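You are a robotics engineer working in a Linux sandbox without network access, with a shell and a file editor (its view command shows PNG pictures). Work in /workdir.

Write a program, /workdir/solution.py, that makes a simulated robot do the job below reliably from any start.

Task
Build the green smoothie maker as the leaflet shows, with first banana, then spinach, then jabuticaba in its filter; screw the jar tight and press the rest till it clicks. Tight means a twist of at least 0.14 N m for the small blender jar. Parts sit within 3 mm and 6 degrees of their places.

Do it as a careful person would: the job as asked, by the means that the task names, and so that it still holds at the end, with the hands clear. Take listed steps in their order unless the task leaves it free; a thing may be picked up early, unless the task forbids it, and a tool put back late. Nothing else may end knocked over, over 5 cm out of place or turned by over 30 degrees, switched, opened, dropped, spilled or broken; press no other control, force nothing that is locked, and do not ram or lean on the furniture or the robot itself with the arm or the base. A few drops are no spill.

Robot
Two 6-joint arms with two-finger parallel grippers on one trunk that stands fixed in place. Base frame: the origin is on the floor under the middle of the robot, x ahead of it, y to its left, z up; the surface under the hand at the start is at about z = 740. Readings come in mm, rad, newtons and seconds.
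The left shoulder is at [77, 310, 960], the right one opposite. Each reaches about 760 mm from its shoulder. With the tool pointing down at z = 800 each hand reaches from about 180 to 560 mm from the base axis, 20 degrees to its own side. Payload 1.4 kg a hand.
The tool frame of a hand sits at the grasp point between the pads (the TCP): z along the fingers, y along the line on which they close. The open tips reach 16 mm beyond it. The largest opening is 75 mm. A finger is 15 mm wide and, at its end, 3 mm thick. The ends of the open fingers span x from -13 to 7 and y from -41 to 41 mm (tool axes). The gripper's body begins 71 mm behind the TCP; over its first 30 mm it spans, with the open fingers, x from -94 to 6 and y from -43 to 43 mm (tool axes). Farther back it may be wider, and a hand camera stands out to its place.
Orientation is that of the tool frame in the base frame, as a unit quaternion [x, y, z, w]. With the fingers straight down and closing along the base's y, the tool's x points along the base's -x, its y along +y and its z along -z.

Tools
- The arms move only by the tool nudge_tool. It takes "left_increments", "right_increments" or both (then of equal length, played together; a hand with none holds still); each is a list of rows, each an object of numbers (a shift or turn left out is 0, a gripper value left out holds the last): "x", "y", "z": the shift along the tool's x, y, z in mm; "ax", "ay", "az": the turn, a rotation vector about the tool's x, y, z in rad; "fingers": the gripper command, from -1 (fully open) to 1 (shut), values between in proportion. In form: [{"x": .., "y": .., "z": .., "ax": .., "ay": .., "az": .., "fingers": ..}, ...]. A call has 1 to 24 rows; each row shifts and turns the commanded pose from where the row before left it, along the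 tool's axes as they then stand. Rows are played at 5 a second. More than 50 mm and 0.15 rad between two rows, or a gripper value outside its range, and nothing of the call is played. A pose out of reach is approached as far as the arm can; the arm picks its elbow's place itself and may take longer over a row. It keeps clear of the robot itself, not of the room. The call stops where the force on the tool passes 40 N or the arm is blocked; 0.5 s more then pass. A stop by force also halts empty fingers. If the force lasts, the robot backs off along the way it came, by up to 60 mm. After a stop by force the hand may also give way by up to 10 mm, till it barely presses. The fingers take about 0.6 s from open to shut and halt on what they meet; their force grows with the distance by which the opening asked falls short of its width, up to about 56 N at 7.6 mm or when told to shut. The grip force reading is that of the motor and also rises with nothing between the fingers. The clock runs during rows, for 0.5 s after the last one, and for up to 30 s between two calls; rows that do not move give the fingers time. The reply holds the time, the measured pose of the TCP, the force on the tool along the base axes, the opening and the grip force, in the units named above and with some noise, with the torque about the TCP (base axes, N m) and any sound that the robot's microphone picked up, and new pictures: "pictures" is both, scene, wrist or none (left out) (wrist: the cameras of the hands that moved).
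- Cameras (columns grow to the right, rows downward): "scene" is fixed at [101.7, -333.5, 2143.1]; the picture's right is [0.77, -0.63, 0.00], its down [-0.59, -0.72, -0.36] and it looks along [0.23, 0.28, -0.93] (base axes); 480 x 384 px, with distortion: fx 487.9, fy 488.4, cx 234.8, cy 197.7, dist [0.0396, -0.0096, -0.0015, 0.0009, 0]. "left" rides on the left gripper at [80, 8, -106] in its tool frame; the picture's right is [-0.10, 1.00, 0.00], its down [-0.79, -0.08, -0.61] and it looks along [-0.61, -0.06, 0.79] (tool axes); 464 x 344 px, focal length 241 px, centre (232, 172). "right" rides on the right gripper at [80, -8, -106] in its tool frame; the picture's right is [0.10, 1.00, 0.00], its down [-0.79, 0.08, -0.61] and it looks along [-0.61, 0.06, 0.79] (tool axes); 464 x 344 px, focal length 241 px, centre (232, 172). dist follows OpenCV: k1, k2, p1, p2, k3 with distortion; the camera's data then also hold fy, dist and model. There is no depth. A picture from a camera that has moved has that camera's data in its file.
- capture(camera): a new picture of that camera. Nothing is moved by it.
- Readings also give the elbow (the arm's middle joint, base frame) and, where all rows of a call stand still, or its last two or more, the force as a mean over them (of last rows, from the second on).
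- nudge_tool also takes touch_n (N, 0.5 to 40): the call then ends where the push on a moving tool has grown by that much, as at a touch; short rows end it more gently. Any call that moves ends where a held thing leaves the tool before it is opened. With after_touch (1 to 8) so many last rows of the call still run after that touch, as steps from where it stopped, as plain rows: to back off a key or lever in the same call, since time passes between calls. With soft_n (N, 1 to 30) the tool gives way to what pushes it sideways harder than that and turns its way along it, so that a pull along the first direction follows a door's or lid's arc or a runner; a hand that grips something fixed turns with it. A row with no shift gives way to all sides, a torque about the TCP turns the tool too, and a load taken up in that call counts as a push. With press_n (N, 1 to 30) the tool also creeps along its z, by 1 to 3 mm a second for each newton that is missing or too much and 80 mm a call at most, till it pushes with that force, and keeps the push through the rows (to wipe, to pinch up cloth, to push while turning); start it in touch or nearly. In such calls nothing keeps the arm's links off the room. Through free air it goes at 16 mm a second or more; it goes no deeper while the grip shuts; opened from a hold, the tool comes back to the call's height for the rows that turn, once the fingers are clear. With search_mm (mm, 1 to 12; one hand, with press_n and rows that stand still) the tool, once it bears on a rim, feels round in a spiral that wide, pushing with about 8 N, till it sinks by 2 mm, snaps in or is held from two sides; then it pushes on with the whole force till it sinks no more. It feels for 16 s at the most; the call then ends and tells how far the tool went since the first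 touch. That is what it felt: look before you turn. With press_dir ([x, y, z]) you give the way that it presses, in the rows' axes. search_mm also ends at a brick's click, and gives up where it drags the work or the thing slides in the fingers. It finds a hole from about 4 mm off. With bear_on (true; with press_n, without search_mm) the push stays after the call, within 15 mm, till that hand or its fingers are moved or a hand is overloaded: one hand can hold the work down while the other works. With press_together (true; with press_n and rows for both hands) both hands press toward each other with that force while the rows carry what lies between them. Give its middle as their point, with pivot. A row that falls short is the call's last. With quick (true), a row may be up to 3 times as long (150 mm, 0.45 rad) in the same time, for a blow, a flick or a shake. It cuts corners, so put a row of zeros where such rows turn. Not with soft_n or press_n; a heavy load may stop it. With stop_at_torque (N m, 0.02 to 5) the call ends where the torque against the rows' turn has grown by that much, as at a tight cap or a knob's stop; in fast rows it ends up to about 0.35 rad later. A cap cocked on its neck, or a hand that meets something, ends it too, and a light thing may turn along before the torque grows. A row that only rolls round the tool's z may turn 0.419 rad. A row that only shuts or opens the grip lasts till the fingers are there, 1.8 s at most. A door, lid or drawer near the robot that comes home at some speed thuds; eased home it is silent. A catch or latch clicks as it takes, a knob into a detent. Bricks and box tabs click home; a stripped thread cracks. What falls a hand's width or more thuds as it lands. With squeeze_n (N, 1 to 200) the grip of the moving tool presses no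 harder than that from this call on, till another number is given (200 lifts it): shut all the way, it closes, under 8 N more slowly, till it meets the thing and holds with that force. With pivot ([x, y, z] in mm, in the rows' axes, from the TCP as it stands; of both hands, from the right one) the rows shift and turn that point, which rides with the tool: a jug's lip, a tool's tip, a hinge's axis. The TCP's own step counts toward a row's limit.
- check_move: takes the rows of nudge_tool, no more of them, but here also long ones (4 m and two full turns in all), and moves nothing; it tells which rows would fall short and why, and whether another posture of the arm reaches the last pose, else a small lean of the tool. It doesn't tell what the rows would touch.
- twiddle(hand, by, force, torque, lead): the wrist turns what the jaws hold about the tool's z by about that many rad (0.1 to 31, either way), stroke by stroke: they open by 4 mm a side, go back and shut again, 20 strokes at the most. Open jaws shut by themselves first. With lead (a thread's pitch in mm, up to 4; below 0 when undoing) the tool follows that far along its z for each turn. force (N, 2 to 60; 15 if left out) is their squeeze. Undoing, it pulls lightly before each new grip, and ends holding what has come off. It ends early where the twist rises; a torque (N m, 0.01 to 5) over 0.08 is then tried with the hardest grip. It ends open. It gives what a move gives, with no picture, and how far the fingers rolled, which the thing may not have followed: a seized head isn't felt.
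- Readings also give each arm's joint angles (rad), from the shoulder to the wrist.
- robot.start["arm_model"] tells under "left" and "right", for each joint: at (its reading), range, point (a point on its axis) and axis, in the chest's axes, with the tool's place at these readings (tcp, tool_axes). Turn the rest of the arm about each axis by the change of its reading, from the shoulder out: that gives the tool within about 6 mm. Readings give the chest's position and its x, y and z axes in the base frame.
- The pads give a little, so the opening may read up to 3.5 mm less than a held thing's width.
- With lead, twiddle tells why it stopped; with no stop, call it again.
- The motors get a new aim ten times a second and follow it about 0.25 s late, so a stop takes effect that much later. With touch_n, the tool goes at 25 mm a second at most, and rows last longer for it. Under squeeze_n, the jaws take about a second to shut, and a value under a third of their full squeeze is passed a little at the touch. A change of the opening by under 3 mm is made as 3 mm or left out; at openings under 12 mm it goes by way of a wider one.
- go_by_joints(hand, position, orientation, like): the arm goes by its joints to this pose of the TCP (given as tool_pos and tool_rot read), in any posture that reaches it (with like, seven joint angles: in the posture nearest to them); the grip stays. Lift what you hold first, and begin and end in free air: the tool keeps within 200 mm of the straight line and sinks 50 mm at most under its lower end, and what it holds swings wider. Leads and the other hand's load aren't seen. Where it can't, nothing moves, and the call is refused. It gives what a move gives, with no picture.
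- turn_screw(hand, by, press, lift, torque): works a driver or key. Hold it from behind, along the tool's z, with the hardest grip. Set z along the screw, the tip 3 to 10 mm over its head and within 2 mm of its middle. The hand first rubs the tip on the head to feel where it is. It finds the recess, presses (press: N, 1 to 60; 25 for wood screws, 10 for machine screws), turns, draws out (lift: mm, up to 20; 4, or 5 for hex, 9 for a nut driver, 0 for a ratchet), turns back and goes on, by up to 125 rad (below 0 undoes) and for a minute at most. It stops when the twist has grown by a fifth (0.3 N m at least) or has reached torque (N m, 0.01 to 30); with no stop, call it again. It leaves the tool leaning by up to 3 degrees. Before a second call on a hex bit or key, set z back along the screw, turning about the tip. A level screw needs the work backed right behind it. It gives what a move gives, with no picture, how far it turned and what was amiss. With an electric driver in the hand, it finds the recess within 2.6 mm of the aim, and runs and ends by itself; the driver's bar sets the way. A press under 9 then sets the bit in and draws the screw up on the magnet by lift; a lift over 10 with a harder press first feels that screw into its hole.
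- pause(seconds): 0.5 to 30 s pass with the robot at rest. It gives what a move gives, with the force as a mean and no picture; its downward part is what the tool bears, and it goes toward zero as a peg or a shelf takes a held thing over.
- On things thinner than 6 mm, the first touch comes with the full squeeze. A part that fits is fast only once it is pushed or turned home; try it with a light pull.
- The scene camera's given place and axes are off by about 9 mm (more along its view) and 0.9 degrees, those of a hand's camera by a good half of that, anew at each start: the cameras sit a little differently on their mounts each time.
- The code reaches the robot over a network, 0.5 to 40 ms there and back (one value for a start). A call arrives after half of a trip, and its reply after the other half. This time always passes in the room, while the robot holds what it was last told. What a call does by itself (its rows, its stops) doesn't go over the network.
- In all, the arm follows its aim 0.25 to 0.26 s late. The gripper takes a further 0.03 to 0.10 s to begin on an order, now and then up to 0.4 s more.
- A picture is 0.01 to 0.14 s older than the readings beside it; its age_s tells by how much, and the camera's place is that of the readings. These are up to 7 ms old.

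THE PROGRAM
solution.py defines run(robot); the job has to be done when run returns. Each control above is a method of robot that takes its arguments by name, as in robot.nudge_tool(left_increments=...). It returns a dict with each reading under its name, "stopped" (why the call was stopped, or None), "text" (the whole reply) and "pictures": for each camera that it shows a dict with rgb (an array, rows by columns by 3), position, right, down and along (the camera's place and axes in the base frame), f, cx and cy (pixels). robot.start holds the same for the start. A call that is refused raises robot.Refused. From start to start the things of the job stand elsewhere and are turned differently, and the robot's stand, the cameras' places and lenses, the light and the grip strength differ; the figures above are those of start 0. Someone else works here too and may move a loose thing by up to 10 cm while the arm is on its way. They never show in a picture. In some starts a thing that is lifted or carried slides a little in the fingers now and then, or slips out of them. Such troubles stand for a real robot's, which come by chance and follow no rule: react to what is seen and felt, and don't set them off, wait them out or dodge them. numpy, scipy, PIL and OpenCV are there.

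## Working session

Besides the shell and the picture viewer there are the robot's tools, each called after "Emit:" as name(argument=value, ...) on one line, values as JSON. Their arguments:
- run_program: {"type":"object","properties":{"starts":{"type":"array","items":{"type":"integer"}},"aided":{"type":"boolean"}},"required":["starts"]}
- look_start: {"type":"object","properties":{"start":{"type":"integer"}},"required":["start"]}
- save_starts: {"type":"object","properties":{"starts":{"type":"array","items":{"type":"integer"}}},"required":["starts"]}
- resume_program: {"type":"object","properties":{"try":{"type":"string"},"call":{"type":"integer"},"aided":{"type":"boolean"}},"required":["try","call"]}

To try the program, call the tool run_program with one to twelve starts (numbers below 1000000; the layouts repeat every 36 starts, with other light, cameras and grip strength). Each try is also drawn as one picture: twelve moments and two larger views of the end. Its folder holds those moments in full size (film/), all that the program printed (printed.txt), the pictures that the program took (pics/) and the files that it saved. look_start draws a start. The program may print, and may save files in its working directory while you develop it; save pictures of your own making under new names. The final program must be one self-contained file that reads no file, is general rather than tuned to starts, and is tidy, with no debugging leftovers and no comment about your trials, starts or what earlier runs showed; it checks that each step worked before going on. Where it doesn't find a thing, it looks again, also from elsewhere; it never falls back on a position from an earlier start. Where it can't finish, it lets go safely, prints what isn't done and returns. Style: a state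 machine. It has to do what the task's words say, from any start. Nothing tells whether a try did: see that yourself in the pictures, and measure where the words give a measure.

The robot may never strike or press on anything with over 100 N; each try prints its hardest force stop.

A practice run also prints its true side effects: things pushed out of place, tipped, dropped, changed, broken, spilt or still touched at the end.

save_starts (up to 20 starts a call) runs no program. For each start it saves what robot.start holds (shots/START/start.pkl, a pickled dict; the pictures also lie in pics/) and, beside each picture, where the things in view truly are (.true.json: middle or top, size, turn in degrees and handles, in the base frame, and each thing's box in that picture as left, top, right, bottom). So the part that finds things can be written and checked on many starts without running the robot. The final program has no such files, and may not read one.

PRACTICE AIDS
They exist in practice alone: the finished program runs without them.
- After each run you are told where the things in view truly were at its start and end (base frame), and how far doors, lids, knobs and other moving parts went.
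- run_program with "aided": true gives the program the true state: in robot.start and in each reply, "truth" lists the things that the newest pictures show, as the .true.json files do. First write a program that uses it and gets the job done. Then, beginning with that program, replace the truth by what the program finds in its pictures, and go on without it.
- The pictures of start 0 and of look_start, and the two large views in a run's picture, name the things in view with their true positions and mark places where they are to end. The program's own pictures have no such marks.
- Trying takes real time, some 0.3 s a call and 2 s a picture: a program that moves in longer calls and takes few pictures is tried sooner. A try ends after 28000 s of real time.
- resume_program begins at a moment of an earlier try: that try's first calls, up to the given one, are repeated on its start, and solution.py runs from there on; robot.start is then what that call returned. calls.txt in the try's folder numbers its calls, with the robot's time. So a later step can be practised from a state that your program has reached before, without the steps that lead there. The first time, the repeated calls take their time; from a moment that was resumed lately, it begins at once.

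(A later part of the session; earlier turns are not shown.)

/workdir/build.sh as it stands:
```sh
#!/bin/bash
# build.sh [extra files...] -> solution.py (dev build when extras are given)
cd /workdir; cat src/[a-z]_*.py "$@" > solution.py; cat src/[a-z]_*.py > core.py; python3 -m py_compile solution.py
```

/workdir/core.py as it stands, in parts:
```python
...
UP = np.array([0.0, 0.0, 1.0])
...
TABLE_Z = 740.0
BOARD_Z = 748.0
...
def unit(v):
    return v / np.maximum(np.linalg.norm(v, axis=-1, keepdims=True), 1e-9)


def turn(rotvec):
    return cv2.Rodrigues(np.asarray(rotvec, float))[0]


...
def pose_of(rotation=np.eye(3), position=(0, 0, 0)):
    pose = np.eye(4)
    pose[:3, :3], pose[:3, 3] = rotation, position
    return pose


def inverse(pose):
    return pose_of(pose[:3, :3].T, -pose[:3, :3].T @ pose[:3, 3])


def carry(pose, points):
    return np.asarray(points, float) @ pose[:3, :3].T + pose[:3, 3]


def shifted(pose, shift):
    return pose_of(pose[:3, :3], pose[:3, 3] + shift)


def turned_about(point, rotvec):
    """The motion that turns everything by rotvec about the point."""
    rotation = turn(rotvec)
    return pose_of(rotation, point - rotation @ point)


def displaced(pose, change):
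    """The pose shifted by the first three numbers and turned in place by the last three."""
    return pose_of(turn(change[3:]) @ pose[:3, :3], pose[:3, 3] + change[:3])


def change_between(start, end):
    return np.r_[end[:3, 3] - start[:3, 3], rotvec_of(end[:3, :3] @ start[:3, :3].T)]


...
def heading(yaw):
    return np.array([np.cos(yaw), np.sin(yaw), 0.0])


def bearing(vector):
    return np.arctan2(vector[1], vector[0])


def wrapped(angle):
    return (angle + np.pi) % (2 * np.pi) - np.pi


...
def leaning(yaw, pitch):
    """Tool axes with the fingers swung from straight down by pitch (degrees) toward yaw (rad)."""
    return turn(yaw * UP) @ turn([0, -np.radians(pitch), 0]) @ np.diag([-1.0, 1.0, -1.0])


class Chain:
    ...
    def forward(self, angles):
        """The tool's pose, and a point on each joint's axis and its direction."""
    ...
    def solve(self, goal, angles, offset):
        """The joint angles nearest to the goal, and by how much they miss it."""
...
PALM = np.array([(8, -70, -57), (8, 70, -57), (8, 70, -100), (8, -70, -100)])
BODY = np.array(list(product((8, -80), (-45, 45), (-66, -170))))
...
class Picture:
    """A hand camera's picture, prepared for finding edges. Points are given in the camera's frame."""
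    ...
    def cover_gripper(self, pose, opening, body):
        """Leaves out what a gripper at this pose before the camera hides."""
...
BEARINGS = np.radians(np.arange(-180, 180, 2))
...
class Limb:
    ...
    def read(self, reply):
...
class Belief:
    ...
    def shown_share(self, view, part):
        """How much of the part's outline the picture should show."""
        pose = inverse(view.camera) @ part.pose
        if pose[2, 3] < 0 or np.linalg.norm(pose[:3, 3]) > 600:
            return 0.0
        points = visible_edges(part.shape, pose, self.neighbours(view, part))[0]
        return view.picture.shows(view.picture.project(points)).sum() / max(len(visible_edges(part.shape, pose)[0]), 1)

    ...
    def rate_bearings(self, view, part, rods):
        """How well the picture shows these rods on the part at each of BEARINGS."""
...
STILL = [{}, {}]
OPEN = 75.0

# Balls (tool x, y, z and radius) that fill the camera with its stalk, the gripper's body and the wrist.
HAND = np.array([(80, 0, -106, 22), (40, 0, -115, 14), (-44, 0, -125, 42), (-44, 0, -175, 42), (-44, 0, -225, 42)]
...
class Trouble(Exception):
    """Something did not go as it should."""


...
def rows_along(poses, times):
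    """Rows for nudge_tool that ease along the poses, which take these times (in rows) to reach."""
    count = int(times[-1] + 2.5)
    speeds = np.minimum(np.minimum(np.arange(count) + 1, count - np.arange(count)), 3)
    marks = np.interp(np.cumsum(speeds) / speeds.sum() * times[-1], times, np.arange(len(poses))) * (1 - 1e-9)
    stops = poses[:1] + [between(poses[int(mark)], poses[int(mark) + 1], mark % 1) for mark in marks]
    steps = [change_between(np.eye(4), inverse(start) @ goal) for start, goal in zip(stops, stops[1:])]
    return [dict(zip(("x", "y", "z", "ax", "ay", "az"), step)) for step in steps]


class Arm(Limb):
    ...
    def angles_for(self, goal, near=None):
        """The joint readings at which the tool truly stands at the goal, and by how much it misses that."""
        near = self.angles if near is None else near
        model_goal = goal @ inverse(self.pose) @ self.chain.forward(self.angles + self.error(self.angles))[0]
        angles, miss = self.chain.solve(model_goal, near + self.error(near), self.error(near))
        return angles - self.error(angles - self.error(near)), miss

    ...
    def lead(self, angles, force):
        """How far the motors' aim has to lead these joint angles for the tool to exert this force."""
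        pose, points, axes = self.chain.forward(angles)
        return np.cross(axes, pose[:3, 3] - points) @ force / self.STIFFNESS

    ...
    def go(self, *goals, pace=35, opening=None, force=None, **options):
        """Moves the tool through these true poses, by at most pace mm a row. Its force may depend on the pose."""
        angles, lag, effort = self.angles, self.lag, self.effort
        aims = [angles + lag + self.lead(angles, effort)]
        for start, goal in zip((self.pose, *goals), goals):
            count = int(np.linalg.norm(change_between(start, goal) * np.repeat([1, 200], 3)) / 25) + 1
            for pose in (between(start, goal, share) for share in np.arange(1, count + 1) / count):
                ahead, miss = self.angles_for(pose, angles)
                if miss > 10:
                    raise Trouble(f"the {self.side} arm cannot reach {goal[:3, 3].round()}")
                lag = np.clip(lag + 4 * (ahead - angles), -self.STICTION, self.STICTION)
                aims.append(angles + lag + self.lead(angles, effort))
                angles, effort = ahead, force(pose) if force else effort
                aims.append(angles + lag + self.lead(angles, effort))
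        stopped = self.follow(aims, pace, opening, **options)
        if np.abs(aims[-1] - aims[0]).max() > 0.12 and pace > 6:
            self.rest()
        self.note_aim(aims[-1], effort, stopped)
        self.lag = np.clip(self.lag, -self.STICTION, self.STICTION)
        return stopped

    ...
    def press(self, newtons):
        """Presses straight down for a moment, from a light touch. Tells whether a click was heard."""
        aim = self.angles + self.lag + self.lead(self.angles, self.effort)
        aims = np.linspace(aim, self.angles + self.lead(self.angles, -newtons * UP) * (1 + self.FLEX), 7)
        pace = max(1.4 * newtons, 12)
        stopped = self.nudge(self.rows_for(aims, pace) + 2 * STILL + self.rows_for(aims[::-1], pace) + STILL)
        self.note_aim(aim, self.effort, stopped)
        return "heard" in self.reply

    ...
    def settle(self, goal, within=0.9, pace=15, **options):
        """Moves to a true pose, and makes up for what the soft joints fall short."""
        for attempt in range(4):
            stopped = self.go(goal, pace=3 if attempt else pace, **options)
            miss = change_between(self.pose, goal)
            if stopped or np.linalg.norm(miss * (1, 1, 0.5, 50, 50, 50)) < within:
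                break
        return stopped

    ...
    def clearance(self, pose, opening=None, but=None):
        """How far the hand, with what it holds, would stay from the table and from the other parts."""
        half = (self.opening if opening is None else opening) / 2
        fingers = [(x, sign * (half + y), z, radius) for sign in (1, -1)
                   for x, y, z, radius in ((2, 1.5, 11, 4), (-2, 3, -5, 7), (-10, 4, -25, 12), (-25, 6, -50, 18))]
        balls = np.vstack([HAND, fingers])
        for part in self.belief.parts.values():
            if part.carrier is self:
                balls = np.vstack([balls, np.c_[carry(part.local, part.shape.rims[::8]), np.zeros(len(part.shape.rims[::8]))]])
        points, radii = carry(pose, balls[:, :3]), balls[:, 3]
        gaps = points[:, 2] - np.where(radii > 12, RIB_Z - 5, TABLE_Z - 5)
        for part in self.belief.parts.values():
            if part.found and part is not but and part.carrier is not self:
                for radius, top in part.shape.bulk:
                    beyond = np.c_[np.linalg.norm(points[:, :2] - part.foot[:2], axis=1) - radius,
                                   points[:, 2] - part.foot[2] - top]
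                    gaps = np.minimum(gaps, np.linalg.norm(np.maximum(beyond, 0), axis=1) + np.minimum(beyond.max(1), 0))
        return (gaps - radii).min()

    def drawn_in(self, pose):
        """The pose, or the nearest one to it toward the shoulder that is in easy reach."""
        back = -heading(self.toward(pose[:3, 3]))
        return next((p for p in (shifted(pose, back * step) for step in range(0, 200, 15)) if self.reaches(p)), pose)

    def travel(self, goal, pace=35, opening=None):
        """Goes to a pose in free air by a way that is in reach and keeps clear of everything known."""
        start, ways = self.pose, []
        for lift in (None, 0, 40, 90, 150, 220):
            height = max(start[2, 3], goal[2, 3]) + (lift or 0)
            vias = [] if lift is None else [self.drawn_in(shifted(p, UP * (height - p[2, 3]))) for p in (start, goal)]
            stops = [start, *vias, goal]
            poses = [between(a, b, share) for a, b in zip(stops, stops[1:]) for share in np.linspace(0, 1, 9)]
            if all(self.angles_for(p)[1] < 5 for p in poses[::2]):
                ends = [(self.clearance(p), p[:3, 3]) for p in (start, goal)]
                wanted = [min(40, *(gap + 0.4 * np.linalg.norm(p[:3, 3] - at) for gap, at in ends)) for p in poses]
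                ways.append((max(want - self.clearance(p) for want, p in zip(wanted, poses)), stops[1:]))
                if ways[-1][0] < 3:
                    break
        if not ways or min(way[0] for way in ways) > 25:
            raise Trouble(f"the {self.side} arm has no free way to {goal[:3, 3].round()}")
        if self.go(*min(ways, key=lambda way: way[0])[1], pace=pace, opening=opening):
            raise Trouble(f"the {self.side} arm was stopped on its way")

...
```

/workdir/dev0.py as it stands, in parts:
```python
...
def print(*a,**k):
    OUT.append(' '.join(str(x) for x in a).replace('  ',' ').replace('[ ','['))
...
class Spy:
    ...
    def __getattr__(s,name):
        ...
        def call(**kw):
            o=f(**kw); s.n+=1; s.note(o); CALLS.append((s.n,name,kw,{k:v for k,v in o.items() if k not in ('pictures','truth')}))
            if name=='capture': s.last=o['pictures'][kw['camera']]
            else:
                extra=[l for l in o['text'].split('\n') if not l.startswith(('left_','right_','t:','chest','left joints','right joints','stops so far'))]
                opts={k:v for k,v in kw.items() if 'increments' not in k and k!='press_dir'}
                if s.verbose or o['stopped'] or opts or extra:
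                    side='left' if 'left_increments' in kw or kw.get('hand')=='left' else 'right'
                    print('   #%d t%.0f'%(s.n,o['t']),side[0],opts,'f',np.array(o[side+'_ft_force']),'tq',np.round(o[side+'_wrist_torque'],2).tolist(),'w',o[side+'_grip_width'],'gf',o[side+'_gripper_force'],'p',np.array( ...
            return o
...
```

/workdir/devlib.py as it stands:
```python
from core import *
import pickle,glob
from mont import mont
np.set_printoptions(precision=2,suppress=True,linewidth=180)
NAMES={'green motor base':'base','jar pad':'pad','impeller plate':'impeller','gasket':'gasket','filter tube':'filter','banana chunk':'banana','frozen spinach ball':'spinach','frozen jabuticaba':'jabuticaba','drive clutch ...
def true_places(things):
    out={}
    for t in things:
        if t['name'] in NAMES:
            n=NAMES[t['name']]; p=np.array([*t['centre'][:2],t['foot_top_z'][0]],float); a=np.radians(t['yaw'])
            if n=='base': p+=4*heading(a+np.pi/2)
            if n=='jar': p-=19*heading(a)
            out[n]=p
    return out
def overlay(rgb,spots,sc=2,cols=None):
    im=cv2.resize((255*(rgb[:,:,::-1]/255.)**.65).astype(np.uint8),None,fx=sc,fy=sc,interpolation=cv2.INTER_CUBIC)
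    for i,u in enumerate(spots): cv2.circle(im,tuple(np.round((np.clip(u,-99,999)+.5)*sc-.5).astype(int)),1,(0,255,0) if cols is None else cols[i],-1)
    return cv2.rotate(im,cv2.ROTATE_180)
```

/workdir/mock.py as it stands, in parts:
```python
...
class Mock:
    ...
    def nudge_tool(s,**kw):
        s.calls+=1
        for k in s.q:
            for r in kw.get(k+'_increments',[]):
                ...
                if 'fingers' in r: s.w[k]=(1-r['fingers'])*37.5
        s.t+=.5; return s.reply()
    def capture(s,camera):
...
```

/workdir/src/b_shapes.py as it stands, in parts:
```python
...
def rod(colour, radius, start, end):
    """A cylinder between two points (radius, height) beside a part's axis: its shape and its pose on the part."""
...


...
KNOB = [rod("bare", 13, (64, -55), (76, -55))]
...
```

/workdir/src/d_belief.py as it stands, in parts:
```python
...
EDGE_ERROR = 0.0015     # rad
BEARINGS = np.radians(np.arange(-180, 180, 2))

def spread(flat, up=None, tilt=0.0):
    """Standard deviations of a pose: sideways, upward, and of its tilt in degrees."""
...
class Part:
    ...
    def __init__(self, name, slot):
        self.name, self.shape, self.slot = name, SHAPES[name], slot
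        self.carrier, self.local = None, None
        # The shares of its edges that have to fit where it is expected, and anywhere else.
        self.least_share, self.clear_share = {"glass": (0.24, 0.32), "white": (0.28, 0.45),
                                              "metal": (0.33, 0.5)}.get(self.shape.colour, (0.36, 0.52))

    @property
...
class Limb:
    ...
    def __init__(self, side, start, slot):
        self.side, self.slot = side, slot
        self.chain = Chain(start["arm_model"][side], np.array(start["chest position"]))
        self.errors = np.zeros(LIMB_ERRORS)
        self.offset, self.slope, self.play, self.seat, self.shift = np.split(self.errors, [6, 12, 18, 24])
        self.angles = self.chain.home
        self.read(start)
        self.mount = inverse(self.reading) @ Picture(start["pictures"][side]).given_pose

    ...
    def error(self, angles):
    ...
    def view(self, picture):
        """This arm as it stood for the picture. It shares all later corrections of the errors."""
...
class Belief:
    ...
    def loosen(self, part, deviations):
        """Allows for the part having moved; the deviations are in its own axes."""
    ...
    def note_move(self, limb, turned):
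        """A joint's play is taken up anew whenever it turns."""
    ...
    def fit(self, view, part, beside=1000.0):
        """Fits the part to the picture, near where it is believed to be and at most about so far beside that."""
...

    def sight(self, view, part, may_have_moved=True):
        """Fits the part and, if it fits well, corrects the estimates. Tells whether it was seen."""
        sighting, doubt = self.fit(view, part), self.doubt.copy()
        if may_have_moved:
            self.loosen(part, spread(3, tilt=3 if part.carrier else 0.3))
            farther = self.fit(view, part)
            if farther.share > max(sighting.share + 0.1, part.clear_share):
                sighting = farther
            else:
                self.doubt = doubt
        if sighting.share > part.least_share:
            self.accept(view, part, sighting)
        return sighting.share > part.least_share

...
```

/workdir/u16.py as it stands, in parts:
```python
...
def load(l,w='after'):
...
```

```bash
cd /workdir && for r in 020 021 022 025 031 032 033 034; do echo "#### $r"; sed -n '/^def experiment/,$p' runs/${r}_start1/solution.py | cut -c1-330; done
```

```text
#### 020
def experiment(B,L,R,P):
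    base=P['base']; c=P['clutch']; pad=P['pad']; col=P['collar']; imp=P['impeller']; gas=P['gasket']
    survey(B,L,R,P); mark(B,'surveyed')
    R.go(watch(R,base.foot+UP*115),opening=6); look(R)
    pick(L,c,pitch_for(L,base,(85,165)),0,4,45,40); at=bring(L,c,112,looks=1); align(L,R,c,at,106)
    L.go(at(96),pace=3); presses(L,(18,)); L.set_fingers(40); seat(B,c,92.5); L.go(shifted(L.pose,UP*50)); look(L,'base','clutch'); tell(B,'clutch','base'); mark(B,'clutch done')
    pick(L,pad,pitch_for(L,base,(85,150),-34.2),-34.2,0,48,30); at=bring(L,pad,114,looks=1,high=40); align(L,R,pad,at,108)
    L.go(at(105),pace=3); L.set_fingers(L.opening+6); L.go(shifted(L.pose,UP*30),pace=8); seat(B,pad,92); look(L,'base','pad'); tell(B,'pad'); mark(B,'pad done')
    pitch=pitch_for(L,base,(120,185),-45)
    pick(L,col,pitch,-45,27,30,50); mark(B,'collar held')
    at=bring(L,col,114,looks=1,high=40); align(L,R,col,at,109); mark(B,'collar over')
    L.go(at(99),pace=3); look(R,'base','collar'); tell(B,'collar'); print(L.force)
    L.set_fingers(26); L.go(shifted(L.pose,UP*40),pace=10); seat(B,col,100); look(L,'base','collar'); tell(B,'collar','base'); mark(B,'collar in')
    yaw=L.toward(base.foot); g=lambda low: corner_on(base.foot+UP*(116+low),yaw,pitch)
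    L.go(g(45),opening=46); look(L,'base','collar'); L.go(g(6),pace=8); L.go(g(-1),pace=3); presses(L,(8,14,20,23)); L.go(g(55),pace=10); look(L,'base','collar'); tell(B,'collar','pad'); mark(B,'collar done')
#### 021
def experiment(B,L,R,P):
    base=P['base']; c=P['clutch']; pad=P['pad']; col=P['collar']; imp=P['impeller']; gas=P['gasket']
    survey(B,L,R,P); mark(B,'surveyed')
    R.go(watch(R,base.foot+UP*23),opening=6); look(R)
    pick(L,c,pitch_for(L,base,(-7,75)),0,6,45,40); at=bring(L,c,20,looks=1); look(R,'base','clutch')
    if not sink(L,R,c,at,14,3): return
    presses(L,(18,)); L.set_fingers(40); seat(B,c,.4); L.go(shifted(L.pose,UP*50)); look(L,'base','clutch'); tell(B,'clutch','base'); mark(B,'clutch done')
    pick(L,pad,pitch_for(L,base,(-7,60),-34.2),-34.2,0,48,14); at=bring(L,pad,22,looks=1,high=40); align(L,R,pad,at,16)
    L.go(at(13),pace=3); L.set_fingers(L.opening+6); L.go(shifted(L.pose,UP*30),pace=8); seat(B,pad,0); look(L,'base','pad'); tell(B,'pad'); mark(B,'pad done')
    pitch=pitch_for(L,base,(28,93),-45)
    pick(L,col,pitch,-45,27,30,50); mark(B,'collar held')
    at=bring(L,col,22,looks=1,high=40); look(R,'base','collar'); mark(B,'collar over')
    sink(L,R,col,at,17,6); L.push(0*UP)
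    L.set_fingers(26); L.go(shifted(L.pose,UP*40),pace=10); seat(B,col,8); look(L,'base','collar'); tell(B,'collar','base'); mark(B,'collar in')
    yaw=L.toward(base.foot); g=lambda low: corner_on(base.foot+UP*(24+low),yaw,pitch)
    L.go(g(45),opening=46); look(L,'base','collar'); L.go(g(6),pace=8); L.go(g(-1),pace=3); presses(L,(8,14,20,23)); L.go(g(55),pace=10); look(L,'base','collar'); tell(B,'collar','pad'); mark(B,'collar done')
#### 022
def experiment(B,L,R,P):
    base=P['base']; c=P['clutch']; pad=P['pad']; col=P['collar']; imp=P['impeller']; gas=P['gasket']
    seat(B,col,6); refs=('base','collar')
    R.go(watch(R,base.foot+UP*45),opening=6); look(R,*refs)
    pitch=pitch_for(L,base,(25,115))
    pick(L,imp,pitch,0,13.5,34,50); mark(B,'imp held')
    at=bring(L,imp,56,looks=1,high=35,refs=refs); look(R,*refs,'impeller'); mark(B,'imp over')
    if not sink(L,R,imp,at,51,23,refs): return
    look(L,*refs,'impeller'); tell(B,'impeller')
    presses(L,(8,14,20,23)); L.set_fingers(34); seat(B,imp,22); L.go(shifted(L.pose,UP*50),pace=10); look(L,*refs,'impeller'); tell(B,'impeller'); mark(B,'imp done')
    pitch=pitch_for(L,base,(40,95),-35.8)
    pick(L,gas,pitch,-35.8,-1,28,12); mark(B,'gasket held')
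    at=bring(L,gas,56,looks=1,high=35,refs=refs); align(L,R,gas,at,51,refs); mark(B,'gasket over')
    L.go(at(48),pace=3); print(L.force); L.set_fingers(L.opening+7); L.go(shifted(L.pose,UP*30),pace=8); seat(B,gas,26); look(L,*refs,'gasket'); tell(B,'gasket'); mark(B,'gasket in')
#### 025
def experiment(B,L,R,P):
    base=P['base']; jar=P['jar']; refs=('base','collar')
    yb=R.toward(base.foot+50*heading(R.toward(base.foot)+np.pi/2))
    pitch=least_pitch(R,lambda p:[rim_grip(base.foot+UP*z,yb,1,p,16) for z in (30,75)],40); print('pitch',pitch)
    yaw=R.toward(jar.foot); g=lambda: rim_grip(jar.foot,yaw,1,pitch,16)
    R.travel(shifted(g(),UP*45-heading(yaw)*30),opening=24); look(R,'jar')
    R.go(shifted(g(),UP*22),pace=10); look(R,'jar')
    R.settle(g(),pace=5); look(R,'jar'); tell(B,'jar')
    R.set_fingers(0,squeeze_n=200); attach(R,jar); look(R,'jar'); tell(B,'jar')
    R.go(shifted(R.pose,UP*30),pace=8); look(R,'jar'); look(L,'jar'); tell(B,'jar'); print('in hand',jar.local[:3,3],jar.local[:3,2]*57.3)
    mark(B,'jar held')
    at=lambda h: tool_for(R,jar,base.foot+UP*h,yb)
    R.go(R.drawn_in(shifted(R.pose,UP*(at(75)[2,3]-R.pose[2,3]))),at(75),pace=20); look(R,'jar'); look(L,*refs,'jar'); tell(B,'jar')
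    R.settle(at(54)); look(L,*refs,'jar'); look(R,'jar'); tell(B,'jar')
    R.settle(at(52),pace=3); look(L,*refs,'jar'); tell(B,'jar')
    mark(B,'jar over')
    R.go(at(36),pace=2); look(L,*refs,'jar'); tell(B,'jar')
    R.push(-UP*3); look(L,*refs,'jar'); tell(B,'jar')
    mark(B,'jar on')
#### 031
def experiment(B,L,R,P):
    base=P['base']; jar=P['jar']; refs=('base','collar'); jar.size_error=1.
    yb=R.toward(base.foot)
    for pitch in (54,58,62,66): print(pitch,[d for d in range(-70,61,5) if R.reaches(rim_grip(base.foot+UP*35,yb+np.radians(d),-1,pitch,1))])
    pitch=58; hi,lo=yb+.25,yb-.8
    L.go(watch(L,base.foot+UP*100,view=70,dist=400,yaw=-1.0),opening=75)
    R.push(-UP*3); R.push(0*UP); R.set_fingers(24); B.put(jar,pose_of(position=UP*35),spread(.7,.5,.3),base); R.go(shifted(R.pose,UP*35),pace=10); print(jt(R))
    R.go(shifted(rim_grip(jar.foot,hi,-1,pitch,0),UP*20)); look(R,'jar'); look(L,*refs,'jar'); tell(B,'jar')
    for k in range(5):
        regrip(R,jar,hi,pitch); print('shut',jt(R))
        R.push(toward_seat(base,7)(R.pose)); st=turn_by(R,base,lo-hi,7); print(k,'tw %.2f'%twist(R,base.foot),R.force)
        R.push(0*UP); R.set_fingers(24); print('open',jt(R)); jar.local[2,3]=max(31,jar.local[2,3]-.67)
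    mark(B,'run down')
#### 032
def experiment(B,L,R,P):
    base=P['base']; jar=P['jar']; refs=('base','collar'); jar.local[2,3]=33; P['collar'].local[2,3]=8
    yb=R.toward(base.foot); pitch=58; hi,lo=yb+.25,yb-.8
    R.go(shifted(R.pose,UP*15),pace=10); y0=tool_yaw(R); R.go(*[shifted(rim_grip(jar.foot,y,-1,pitch,0),UP*12) for y in np.linspace(y0,hi,6)],pace=25)
    psi=L.toward(base.foot)-.2; h=lambda back,up: corner_on(base.foot+UP*(48+up)-heading(psi)*(25+back),psi,68)
    L.go(h(90,40)); look(L,*refs); L.go(h(25,12),pace=15); look(L,*refs); L.settle(h(0,6),pace=6); look(L,*refs); L.go(h(0,0),pace=3); print(jt(R))
    for n in (8,14,18,22):
        st=L.push(-UP*n); print('push',n,L.force,change_between(L.pose,h(0,0))[:3],jt(R))
        if st or L.reply.get('heard'): break
    if st: L.go(h(0,0),pace=3)
    L.push(-UP*11); mark(B,'held'); jar.local[2,3]=32
    regrip(R,jar,hi,pitch,7); print('shut',jt(R),L.force); R.push(toward_seat(base,7)(R.pose))
    turn_by(R,base,-.7,7); print('tw %.2f'%twist(R,base.foot),jt(R)); R.push(0*UP); R.set_fingers(24)
    regrip(R,jar,hi,pitch,7); print('shut',jt(R),L.force); R.push(toward_seat(base,7)(R.pose)); mark(B,'last grip')
    p0=R.pose; a=R.angles; cmd=a+R.lag+R.lead(a,R.effort)
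    for j in range(1,13):
        goal=turned_about(base.foot,-UP*.087*j)@p0; a=R.angles_for(goal,a)[0]
        new=a+R.lead(a,toward_seat(base,7)(goal)); st=R.follow([cmd,new],8); cmd=new; ch=change_between(R.pose,goal)
        print(j,'miss',ch[:3],'%.1f'%np.degrees(ch[5]),'tw %.2f'%twist(R,base.foot),'L %.2f'%twist(L,base.foot),jt(R))
        if st or R.reply.get('heard'): break
    R.note_aim(cmd,toward_seat(base,7)(goal),st); R.push(0*UP); R.set_fingers(24); L.push(0*UP); L.go(h(10,10),h(80,30),pace=10); print(jt(R))
#### 033
def experiment(B,L,R,P):
    base=P['base']; jar=P['jar']; f=P['filter']; refs=('base','collar')
    for a in (L,R): a.effort=np.zeros(3); a.lag=np.zeros(6)
    jar.local[2,3]=30; P['collar'].local[2,3]=6
    R.go(shifted(R.pose,UP*35),pace=10)
    L.travel(watch(L,base.foot+UP*110,view=62,dist=340,yaw=-.8),opening=75); look(L,*refs,'jar')
    pitch=pitch_for(R,base,(26,70),low=129,lo=40)
    yaw=R.toward(f.foot); g=lambda: grasp_on(f.foot,yaw,pitch,0,129)
    R.travel(tool(yaw,25,f.foot+UP*230-heading(yaw)*110),opening=60); look(R,'filter','cap')
    R.travel(shifted(g(),UP*50-heading(yaw)*30)); look(R,'filter'); R.go(shifted(g(),UP*18),pace=10); look(R,'filter')
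    R.settle(g(),pace=5); look(R,'filter'); R.set_fingers(0,squeeze_n=30); attach(R,f); look(R,'filter'); tell(B,'filter')
    R.go(shifted(R.pose,UP*40),pace=10); look(R,'filter'); tell(B,'filter'); mark(B,'filter held')
    yb=R.toward(base.foot); at=lambda h: reachable(R,tool_for(R,f,base.foot+UP*h,yb),base.foot+UP*h)
    R.go(R.drawn_in(shifted(R.pose,UP*(at(205)[2,3]-R.pose[2,3]))),at(205),pace=25); look(L,*refs,'filter'); look(R,'filter'); tell(B,'filter')
    R.go(at(150),pace=8); look(L,*refs,'filter'); tell(B,'filter')
    R.go(at(120),at(90),at(60),pace=8); look(L,*refs,'filter'); look(R,'filter','jar'); tell(B,'filter')
    R.go(at(50),pace=3); look(L,*refs,'filter'); tell(B,'filter'); mark(B,'filter low')
    R.go(at(21),pace=3); look(L,*refs,'filter'); tell(B,'filter'); mark(B,'filter on')
#### 034
def experiment(B,L,R,P):
    base=P['base']; jar=P['jar']; f=P['filter']; refs=('base','collar'); R.robot.n=438
    def ft():
        R.robot.capture(camera='left'); t=TRUTH['filter']; return 'off %s z %s tilt %d imp %s'%(np.array(t['centre'][:2])-TRUTH['collar']['centre'][:2],np.array(t['foot_top_z'])-832,t['tilt'],np.array(TRUTH['impeller']['centre'][:2])-TRUTH['collar']['centre'][:2])
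    print(ft()); p0=R.pose
    R.go(shifted(p0,UP*2),pace=3); R.go(shifted(p0,UP*8),pace=3);print(ft())
    for k in range(2):
        off=np.r_[np.array(TRUTH['filter']['centre'][:2])-TRUTH['collar']['centre'][:2],0]
        R.go(shifted(R.pose,-off),pace=2); print(ft())
    R.go(shifted(R.pose,UP*(p0[2,3]-R.pose[2,3]-10)),pace=2); print('down',ft(),R.force)
    for n in (3,8,13):
        st=R.push(-UP*n); print(n,ft(),R.force)
        if st or R.reply.get('heard'): break
    R.push(0*UP); R.set_fingers(52); print(ft()); R.go(shifted(R.pose,UP*45),pace=8); print(ft()); mark(B,'filter in')
```

View /workdir/start0/pics/000_scene.png

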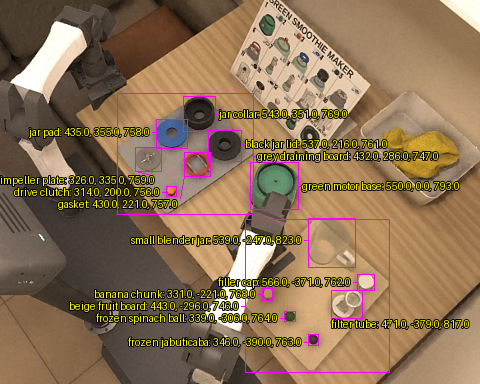

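```bash
cd /workdir && python3 - <<'E'
s=open('src/b_shapes.py').read()
i=s.index('KNOB = ')
s=s[:i]+'''KNOB = [rod("bare", 12.7, (63, -45.5), (76, -45.5))]
HANDLE = [rod("white", 6.3, *ends) for ends in (((50, 134.5), (72, 133)), ((79, 124), (79, 82)), ((43, 63), (72, 75)))]
'''
open('src/b_shapes.py','w').write(s)
E
./build.sh; ls v/survey*.pkl; cat > u30.py <<'E'
from devlib import *
import sys
for d in sorted(glob.glob('v/survey?.pkl')):
    B,V,T=pickle.load(open(d,'rb'))
    for n,rods,off in (('base',KNOB,-90),('jar',HANDLE,0)):
        S=[B.rate_bearings(v,B.parts[n],rods) for v in V if B.parts[n].found and B.shown_share(v,B.parts[n])>.45]
        print(d[-5],n,T[n]['yaw'],' '.join('%.2f%+d'%(sc.max(),np.degrees(wrapped(BEARINGS[sc.argmax()]-np.radians(T[n]['yaw']+off)))) for sc in S+[sum(S)] if S))
E
time python3 u30.py
```

```text
v/survey1.pkl
v/survey3.pkl
v/survey5.pkl
v/survey6.pkl
v/survey7.pkl
v/survey9.pkl
1 base -78.0 0.63+2 0.40+80 0.26+2 0.51+2 0.16+8 1.58+2
1 jar -93.0 0.45+3 0.25+0 0.40+0 0.36-4 1.42+0
3 base -80.0 0.61+0 0.17-2 0.19+0 0.37+80 0.65+2 0.25+2 0.44+2 0.15+6 2.51+0
3 jar -95.0 0.45+3 0.41+0 0.39+0 0.35-6 1.54+3
5 base -123.0 0.14+3 0.70+3 0.71+1 0.59+1 0.77+3 0.10+163 0.31-57 0.01+68 2.95+3
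5 jar -98.0 0.42+4 0.33+1 0.36+1 0.38-9 1.42-2
6 base -82.0 0.17+0 0.20+14 0.30-172 0.64+2 0.33+0 0.39-1 0.55+0 2.37+0
6 jar -84.0 0.46+2 0.37-2 0.40+0 0.35-2 1.55-2
7 base -95.0 0.16+0 0.53-1 0.58-1 0.72-1 0.02+0 0.27+168 0.02+12 2.21-1
7 jar -89.0 0.35-4 0.29-4 0.35-3 0.33-11 1.29-3
9 base -71.0 0.12+0 0.13+0 0.20-2 0.37+0 0.69+0 0.65+0 0.80+0 2.94+0
9 jar -95.0 0.41+0 0.33+0 0.36+0 0.34+0 1.43+0
real	0m18.767s
user	0m18.770s
sys	0m0.152s
```

```bash
cd /workdir && grep -ho "heard[^|]*" runs/0[23]*/log.txt runs/0[12]*/printed.txt 2>/dev/null | cut -c1-90 | sort | uniq -c | sort -rn | head; python3 - <<'E'
import pickle,glob
seen={}
for f in glob.glob('/workdir/runs/*/calls.pkl'):
    for c in pickle.load(open(f,'rb')):
        if isinstance(c[3],dict):
            for k,v in c[3].items():
                if not k.startswith(('left_','right_','chest','text')) and k!='t' and v is not None: seen.setdefault(k[:40],set()).add(str(v)[:150])
for k,v in seen.items(): print(k,list(v)[:6])
E
grep -v "^ *#\|^look" runs/032_start1/log.txt | cut -c1-170; grep -v "^ *#\|^look" runs/031_start1/log.txt | cut -c1-140
```

```text
      4 heard: snap
      1 heard: thud
      1 heard: pop
right joints allow a turn about the tool ['[1.396, -2.618]', '[1.745, -2.443]', '[2.094, -2.269]', '[1.745, -2.269]', '[2.094, 0.0]', '[1.396, -2.793]']
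taken ['']
left joints allow a turn about the tool' ['[0.873, -1.92]', '[1.745, -2.443]', '[1.222, -3.142]', '[0.349, -1.92]', '[2.269, -2.094]', '[0.524, -1.92]']
left hand out of reach, approached as fa ['row 7 (row 7: the arm would meet the other arm; short by 9.0 mm and 0.0 rad)', 'row 2 (row 2: the arm would meet the other arm; short by 3.0 mm and 0.0 rad)', 'row 2 (row 2: the arm would meet the other arm; short by 4.0 mm and 0.0 rad)']
heard ['snap', 'pop', 'thud']
stops so far ['1', '1, the hardest at 40 N', '2', '2, the hardest at 40 N']
stopped ['stopped in row 12 (left hand): the arm was blocked (hand on something outside); the commanded pose is now the measured one', 'stopped in row 17 (right hand): the force on the tool passed its limit at 40 N (the readings are from after the stop); the commanded pose is now the m', 'stopped in row 10 (right hand): the arm was blocked; the commanded pose is now the measured one', 'stopped in row 18 (right hand): the force on the tool passed its limit at 40 N (the readings are from after the stop); the commanded pose is now the m', 'stopped in row 24 (right hand): the arm was blocked; the commanded pose is now the measured one', 'stopped in row 12 (left hand): the arm was blocked; the commanded pose is now the measured one']
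stopped in row 12 (left hand) ['the arm was blocked (hand on something outside); the commanded pose is now the measured one', 'the arm was blocked; the commanded pose is now the measured one']
stopped in row 24 (right hand) ['the arm was blocked; the commanded pose is now the measured one']
right hand out of reach, approached as f ['row 2 (row 2: the arm would meet the other arm; short by 10.0 mm and 0.035 rad)']
stopped in row 18 (right hand) ['the force on the tool passed its limit at 40 N (the readings are from after the stop); the commanded pose is now the measured one']
stopped in row 17 (right hand) ['the force on the tool passed its limit at 40 N (the readings are from after the stop); the commanded pose is now the measured one']
stopped in row 10 (left hand) ['the arm was blocked (hand on something outside); the commanded pose is now the measured one']
stopped in row 11 (left hand) ['the arm was blocked (hand on something outside); the commanded pose is now the measured one']
stopped in row 10 (right hand) ['the arm was blocked; the commanded pose is now the measured one']
jar 30 tilt 0 coll -117 rel 147 [8. 50.] base -78
push 8 [-0.7 0.3 6.8] [-1.3 -0.  1. ] jar 30 tilt 0 coll -117 rel 147 [7. 50.] base -78
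push 14 [-3.5 2.  2.3] [-4.2 2.2 -9.1] jar 30 tilt 2 coll -117 rel 147 [7. 52.] base -78
MARK held 347
 closing moved [0.4 -0.7 -1.1] [-0.2 -0.2 0.1]
shut jar 30 tilt 0 coll -117 rel 147 [7. 50.] base -78 [0. -0.2 11.1]
tw 0.04 jar -9 tilt 0 coll -117 rel 108 [6. 48.] base -78
 closing moved [0.8 -0.3 0.1] [-0. -0.2 -0.1]
shut jar -11 tilt 0 coll -117 rel 106 [6. 48.] base -78 [-0.2 0.6 11.1]
MARK last grip 369
1 miss [-0.9 0.2 -0.1] -1.0 tw 0.17 L -0.01 jar -15 tilt 0 coll -117 rel 102 [6. 48.] base -78
2 miss [-1.3 -0.6 -0.1] -1.3 tw 0.11 L -0.01 jar -20 tilt 0 coll -117 rel 97 [6. 48.] base -78
3 miss [-0.8 -0.6 -0.2] -1.3 tw -0.01 L -0.06 jar -25 tilt 0 coll -117 rel 92 [6. 48.] base -78
4 miss [-0.6 -1.2 -0.4] -1.7 tw 0.21 L -0.04 jar -29 tilt 0 coll -117 rel 88 [6. 48.] base -78
5 miss [-0.6 -1.5 -0.4] -1.7 tw 0.25 L -0.05 jar -34 tilt 0 coll -118 rel 84 [6. 48.] base -78
6 miss [-0.2 -1.8 -0.8] -1.9 tw 0.37 L -0.02 jar -38 tilt 0 coll -118 rel 80 [6. 48.] base -78
7 miss [-0.9 -2.4 -0.6] -2.3 tw 0.47 L 0.01 jar -42 tilt 0 coll -118 rel 76 [6. 48.] base -78
8 miss [-2.1 -2.7 -0.7] -2.6 tw 0.72 L -0.08 jar -45 tilt 0 coll -121 rel 76 [6. 48.] base -78
9 miss [-3.5 -2.6 -1.1] -2.8 tw 0.69 L -0.05 jar -48 tilt 0 coll -124 rel 76 [6. 48.] base -78
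10 miss [-6.4 -2.8 -1. ] -2.6 tw 0.72 L -0.04 jar -50 tilt 0 coll -125 rel 75 [6. 48.] base -78
11 miss [-1.5 -4. -0.8] -2.4 tw 0.58 L -0.02 jar -60 tilt 0 coll -136 rel 76 [6. 48.] base -78
12 miss [-0.9 -3.2 -0.8] -2.5 tw 0.63 L -0.03 jar -66 tilt 0 coll -142 rel 76 [6. 48.] base -78
jar -67 tilt 0 coll -143 rel 76 [6. 48.] base -78
real s 188 cpu 2
54 [-50, -45, -40, -35, -30, -25, -20, -15, -10, -5, 0, 5, 10]
58 [-55, -50, -45, -40, -35, -30, -25, -20, -15, -10, -5, 0, 5, 10, 15, 20]
62 [-60, -55, -50, -45, -40, -35, -30, -25, -20, -15, -10, -5, 0, 5, 10, 15, 20, 25]
66 [-60, -55, -50, -45, -40, -35, -30, -25, -20, -15, -10, -5, 0, 5, 10, 15, 20, 25, 30]
jar -53 tilt 0 coll -129 rel 76 [6. 48.] base -78
  jar est rel [-0.1 0.2 35.6] tilt 0.1 true [-0.3 -0.7 35. ] tilt 0 yaw -53.0 @ 259
 closing moved [1.1 -0.5 3.4] [0.2 -0.4 0. ]
shut jar -49 tilt 1 coll -126 rel 77 [7. 51.] base -78
0 tw 0.01 [-1.5 -2.4 5.7]
open jar -109 tilt 0 coll -127 rel 18 [8. 50.] base -78
 closing moved [-0.9 -0.3 2.4] [-0.1 -0.  0.5]
shut jar -102 tilt 2 coll -122 rel 20 [6. 53.] base -78
1 tw 0.04 [-1.9 -2.  5.8]
open jar -163 tilt 0 coll -124 rel 321 [8. 50.] base -78
 closing moved [0.4 -0.3 0.7] [-0.1 -0.1 -0.2]
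shut jar -157 tilt 1 coll -119 rel 322 [7. 52.] base -78
2 tw 0.03 [-1.3 -2.6 4.5]
open jar 143 tilt 0 coll -120 rel 263 [8. 50.] base -78
 closing moved [1.8 -1.7 0. ] [-0.7 -0.6 -0.3]
shut jar 146 tilt 1 coll -117 rel 263 [7. 51.] base -78
3 tw 0.06 [-0.7 -2.  6.2]
open jar 86 tilt 0 coll -119 rel 205 [8. 50.] base -78
 closing moved [1.7 -0.7 -0.8] [-0.2 -0.5 -0.2]
shut jar 90 tilt 1 coll -115 rel 205 [7. 51.] base -78
4 tw 0.02 [-1.1 -2.8 5.9]
open jar 30 tilt 0 coll -117 rel 147 [8. 50.] base -78
MARK run down 328
real s 230 cpu 2
```

```bash
cd /workdir && cp -r src old/src_ctx5 && cp dev0.py old/dev0_ctx5.py && cat > src/e_arm.py <<'E'


# ---------------------------------------------------------------- moving an arm

STILL = [{}, {}]
OPEN = 75.0
TIP = np.array([2.0, 0.0, 12.0])        # the middle of the fingertips, in the tool's frame
CORNER = np.array([7.0, 0.0, 15.2])     # their lowest corner when the tool leans

# Balls (tool x, y, z and radius) that fill the camera with its stalk, the gripper's body and the wrist.
HAND = np.array([(80, 0, -106, 22), (40, 0, -115, 14), (-44, 0, -125, 42), (-44, 0, -175, 42), (-44, 0, -225, 42)]
                + [(x, y, -84, 16) for x in (-8, -44, -80) for y in (-38, 0, 38)], float)
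# The same for a finger, with y counted from its gripping face.
FINGER_BALLS = ((2, 1.5, 11, 4), (-2, 3, -5, 7), (-10, 4, -25, 12), (-25, 6, -50, 18))


class Trouble(Exception):
    """Something did not go as it should."""


def fingers_for(opening):
    return float(np.clip(1 - 2 * opening / OPEN, -1, 1))


def between(start, goal, share):
    return displaced(start, share * change_between(start, goal))


def fingertips_at(point, yaw, pitch, aside=0.0, ahead=0.0, flare=0.0):
    """The tool pose with the fingertips as low as the point, and so far to its left and ahead of it.

    The flare (rad) suits the fingers to a wall beside the point that widens upward.
    """
    axes = turn(-np.sign(aside) * flare * heading(yaw)) @ leaning(yaw, pitch)
    point = point + aside * heading(yaw + np.pi / 2) + ahead * heading(yaw)
    return pose_of(axes, point - axes @ TIP * (1, 1, 0) - axes @ CORNER * UP)


def rows_along(poses, times):
    """Rows for nudge_tool that ease along the poses, which take these times (in rows) to reach."""
    count = int(times[-1] + 2.5)
    speeds = np.minimum(np.minimum(np.arange(count) + 1, count - np.arange(count)), 3)
    marks = np.interp(np.cumsum(speeds) / speeds.sum() * times[-1], times, np.arange(len(poses))) * (1 - 1e-9)
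    stops = poses[:1] + [between(poses[int(mark)], poses[int(mark) + 1], mark % 1) for mark in marks]
    steps = [change_between(np.eye(4), inverse(start) @ goal) for start, goal in zip(stops, stops[1:])]
    return [dict(zip(("x", "y", "z", "ax", "ay", "az"), step.tolist())) for step in steps]


class Arm(Limb):
    """An arm that is sent to true poses, and exerts forces by bending its soft joints."""
    STICTION = np.array([0.0049, 0.0055, 0.0045, 0.0045, 0.0035, 0.0035])   # rad by which a joint trails its aim
    STIFFNESS = np.array([80, 80, 80, 12, 12, 12]) * 1000.0                # N mm per rad
    FLEX = np.array([0.1, 0.065, 0.16, 0, 0, 0])                           # share by which the links give as well

    def __init__(self, robot, side, slot):
        super().__init__(side, robot.start, slot)
        self.robot, self.belief = robot, None
        self.lag, self.effort = np.zeros(6), np.zeros(3)
        self.clicked = False

    def nudge(self, rows, **options):
        for first in range(0, len(rows), 24):
            reply = self.robot.nudge_tool(**{self.side + "_increments": rows[first:first + 24]}, **options)
            for limb in self.belief.limbs:
                before = limb.angles
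                limb.read(reply)
                self.belief.note_move(limb, limb.angles - before)
            self.clicked |= any(sound in reply.get("heard", "") for sound in ("click", "snap", "pop"))
            stopped = reply["stopped"] or next((reply[key] for key in reply if "out of reach" in key), None)
            if stopped:
                self.note_aim(self.motors, np.zeros(3))
                raise Trouble(f"the {self.side} arm fell short: {stopped}")

    def angles_for(self, goal, near=None):
        """The joint readings at which the tool truly stands at the goal, and by how much it misses that."""
        near = self.angles if near is None else near
        link = shifted(goal, -self.shift) @ inverse(self.tool)
        angles, miss = self.chain.solve(link, near + self.error(near), self.error(near))
        return angles - self.error(angles - self.error(near)), miss

    def reaches(self, goal, elbow=0.75):
        """Whether the goal is in reach, with the elbow bent by at least so much."""
        angles, miss = self.angles_for(goal)
        return miss < 0.5 and angles[2] > elbow and (np.abs(angles[:, None] - self.chain.limits) > 0.06).all()

    def toward(self, point, aside=0.0):
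        """The yaw at which this arm faces the point, or a place so far to the left of it."""
        way = point - self.chain.points[0]
        return bearing(way) + aside / np.linalg.norm(way[:2])

    def lead(self, angles, force):
        """How far the motors' aim has to lead these joint angles for the tool to exert this force."""
        pose, points, axes = self.chain.forward(angles)
        return np.cross(axes, pose[:3, 3] - points) @ force / self.STIFFNESS

    @property
    def aim(self):
        return self.angles + self.lag + self.lead(self.angles, self.effort)

    def note_aim(self, aim, effort):
        self.lag, self.effort = aim - self.angles - self.lead(self.angles, effort), effort

    def rows_for(self, aims, pace):
        """The rows that lead the motors' aim along these joint angles, by at most pace mm a row."""
        poses = [self.chain.forward(angles)[0] for angles in aims]
        steps = np.array([change_between(*pair) for pair in zip(poses, poses[1:])])
        lengths = np.c_[np.linalg.norm(steps[:, :3], axis=1), 300 * np.linalg.norm(steps[:, 3:], axis=1),
                        280 * np.abs(np.diff(aims, axis=0))]
        return rows_along(poses, np.r_[0, np.cumsum(lengths.max(1) + 1e-3)] / pace)

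    def go(self, *goals, pace=35, opening=None):
        """Moves the tool through these true poses."""
        angles, lag, aims = self.angles, self.lag, [self.aim]
        for start, goal in zip((self.pose, *goals), goals):
            count = int(np.linalg.norm(change_between(start, goal) * np.repeat([1, 200], 3)) / 25) + 1
            for pose in (between(start, goal, share) for share in np.arange(1, count + 1) / count):
                ahead, miss = self.angles_for(pose, angles)
                if miss > 10:
                    raise Trouble(f"the {self.side} arm cannot reach {goal[:3, 3].round()}")
                lag = np.clip(lag + 4 * (ahead - angles), -self.STICTION, self.STICTION)
                aims += [at + lag + self.lead(at, self.effort) for at in (angles, ahead)]
                angles = ahead
        rows = self.rows_for(aims, pace)
        if opening is not None:
            rows[0]["fingers"] = fingers_for(opening)
        self.nudge(rows + STILL)
        if np.abs(aims[-1] - aims[0]).max() > 0.12 and pace > 6:
            self.come_to_rest()
        self.note_aim(aims[-1], self.effort)
        self.lag = np.clip(self.lag, -self.STICTION, self.STICTION)

    def come_to_rest(self):
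        for _ in range(5):
            before = self.angles
            self.nudge([{}])
            if np.abs(self.angles - before).max() < 0.01:
                break

    def settle(self, goal, pace):
        """Moves to a true pose, and makes up for what the soft joints fall short."""
        for attempt in range(4):
            self.go(goal, pace=3 if attempt else pace)
            if np.linalg.norm(change_between(self.pose, goal) * (1, 1, 0.5, 50, 50, 50)) < 0.9:
                break

    def push(self, newtons, toward=None, along=(), pace=8):
        """Pushes down, or toward a point, till further notice. Meanwhile it may strain along some poses."""
        angles, aims = self.angles, [self.aim]
        for pose in along or [self.pose]:
            angles = self.angles_for(pose, angles)[0]
            force = newtons * (-UP if toward is None else unit(toward - pose[:3, 3]))
            aims.append(angles + self.lead(angles, force))
        self.nudge(self.rows_for(aims, pace) + STILL)
        self.note_aim(aims[-1], force)

    def press(self, newtons):
        """Presses straight down for a moment, from a light touch."""
        aims = np.linspace(self.aim, self.angles + self.lead(self.angles, -newtons * UP) * (1 + self.FLEX), 7)
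        pace = 1.4 * newtons
        self.nudge(self.rows_for(aims, pace) + 2 * STILL + self.rows_for(aims[::-1], pace) + STILL)
        self.note_aim(aims[0], self.effort)

    def twist_about(self, point):
        """The anticlockwise torque (N m) on the tool about the vertical through the point."""
        return (self.torque + np.cross(self.pose[:3, 3] - point, self.force) / 1000)[2]

    def set_fingers(self, opening, **options):
        self.nudge([{"fingers": fingers_for(opening)}] + STILL, **options)

    def look(self):
        picture = Picture(self.robot.capture(camera=self.side)["pictures"][self.side])
        for limb in self.belief.limbs:
            picture.cover_gripper(inverse(self.camera) @ limb.pose, limb.opening, PALM if limb is self else BODY)
        return self.view(picture)

    def clearance(self, pose, opening=None, but=None):
        """How far the hand, with what it holds, would stay from the table and from the other parts."""
        half = (self.opening if opening is None else opening) / 2
        balls = np.vstack([HAND, [(x, sign * (half + y), z, radius) for x, y, z, radius in FINGER_BALLS for sign in (1, -1)]])
        for part in self.belief.parts.values():
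            if part.carrier is self:
                balls = np.vstack([balls, np.pad(carry(part.local, part.shape.rims[::8]), ((0, 0), (0, 1)))])
        points, radii = carry(pose, balls[:, :3]), balls[:, 3]
        gaps = points[:, 2] - np.where(radii > 12, BOARD_Z, TABLE_Z - 5)
        for part in self.belief.parts.values():
            if part.found and part is not but and part.carrier is not self:
                foot = part.foot
                for radius, top in part.shape.bulk:
                    beyond = np.c_[np.linalg.norm(points[:, :2] - foot[:2], axis=1) - radius, points[:, 2] - foot[2] - top]
                    gaps = np.minimum(gaps, np.linalg.norm(np.maximum(beyond, 0), axis=1) + np.minimum(beyond.max(1), 0))
        return (gaps - radii).min()

    def leaned(self, pose, pivot, elbow=0.75):
        """The pose, with the fingers swung up about the pivot as far as it takes to bring it within reach."""
        poses = (turned_about(pivot, -np.radians(lean) * pose[:3, 1]) @ pose for lean in range(45))
        return next((p for p in poses if self.reaches(p, elbow)), pose)

    def drawn_in(self, pose):
        """The pose, or the nearest one to it toward the shoulder that is in easy reach."""
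        back = -heading(self.toward(pose[:3, 3]))
        return next((p for p in (shifted(pose, back * step) for step in range(0, 200, 15)) if self.reaches(p)), pose)

    def rise(self, height):
        """Lifts the fingertips straight up to this height."""
        tip = carry(self.pose, CORNER)
        lifts = np.linspace(0, max(height - tip[2], 0), 4)[1:, None] * UP
        self.go(*(self.leaned(shifted(self.pose, lift), tip + lift, 0.62) for lift in lifts), pace=10)

    def travel(self, goal, pace=35, opening=None):
        """Goes to a pose in free air by a way that is in reach and keeps clear of everything known."""
        start, ways = self.pose, []
        ends = [(self.clearance(pose), pose[:3, 3]) for pose in (start, goal)]
        for lift in (None, 0, 40, 90, 150, 220):
            height = max(start[2, 3], goal[2, 3]) + (lift or 0)
            vias = [] if lift is None else [self.drawn_in(shifted(p, UP * (height - p[2, 3]))) for p in (start, goal)]
            stops = [start, *vias, goal]
            poses = [between(a, b, share) for a, b in zip(stops, stops[1:]) for share in np.linspace(0, 1, 13)]
            if all(self.angles_for(p)[1] < 5 for p in poses[::3]):
                wanted = [min(40, *(gap + 0.4 * np.linalg.norm(p[:3, 3] - at) for gap, at in ends)) for p in poses]
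                ways.append((max(want - self.clearance(p) for want, p in zip(wanted, poses)), stops[1:]))
                if ways[-1][0] < 3:
                    break
        lack, stops = min(ways, key=lambda way: way[0], default=(np.inf, None))
        if lack > 25:
            raise Trouble(f"the {self.side} arm has no free way to {goal[:3, 3].round()}")
        self.go(*stops, pace=pace, opening=opening)

    def vantage(self, target, distance, slant, swing=0.0, below=19):
        """A free pose in reach from which the camera has the target so many degrees below its axis.

        The slant is that of the line of sight, in degrees from straight down. The swing (rad) turns
        that line toward the robot's middle.
        """
        yaw = self.toward(target) + (swing if self.side == "right" else -swing)
        for farther, flatter in product((0, 40, -30), (0, -8, 8, -16, 16, -24, 24)):
            axes = leaning(yaw, slant + flatter + below - CAMERA_TILT)
            eye = target - (distance + farther) * leaning(yaw, slant + flatter)[:, 2]
            pose = pose_of(axes, eye - axes @ self.mount[:3, 3])
            if self.reaches(pose) and self.clearance(pose) > 25:
                return pose
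        return None
E
python3 - <<'E'
s=open('/workdir/src/e_arm.py').read()
s=s.replace('''OPEN = 75.0
''','''OPEN = 75.0
CAMERA_TILT = 37.7                      # degrees between a hand camera's axis and the fingers
''')
open('/workdir/src/e_arm.py','w').write(s)
s=open('/workdir/src/d_belief.py').read()
s=s.replace('''        self.least_share, self.clear_share = {"glass": (0.24, 0.32), "white": (0.28, 0.45),
                                              "metal": (0.33, 0.5)}.get(self.shape.colour, (0.36, 0.52))
''','''        self.least_share, self.clear_share = PALE_SHARES.get(self.shape.colour, (0.36, 0.52))
        self.pale = self.shape.colour in PALE_SHARES
''')
s=s.replace('''BEARINGS = ''','''PALE_SHARES = {"glass": (0.24, 0.32), "white": (0.28, 0.45), "metal": (0.33, 0.5)}
BEARINGS = ''')
s=s.replace('''    def sight(self, view, part, may_have_moved=True):
        """Fits the part and, if it fits well, corrects the estimates. Tells whether it was seen."""
        sighting, doubt = self.fit(view, part), self.doubt.copy()
        if may_have_moved:
            self.loosen(part, spread(3, tilt=3 if part.carrier else 0.3))
''','''    def sight(self, view, part, leeway=3.0):
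        """Tells whether the part is seen, and then corrects the estimates. It may have moved by about the leeway."""
        if not part.found or self.shown_share(view, part) < (0.2 if part.carrier else 0.4):
            return False
        sighting, doubt = self.fit(view, part), self.doubt.copy()
        if leeway:
            self.loosen(part, spread(leeway, tilt=leeway if part.carrier else 0.3))
''')
open('/workdir/src/d_belief.py','w').write(s)
E
```

```text
(no output)
```

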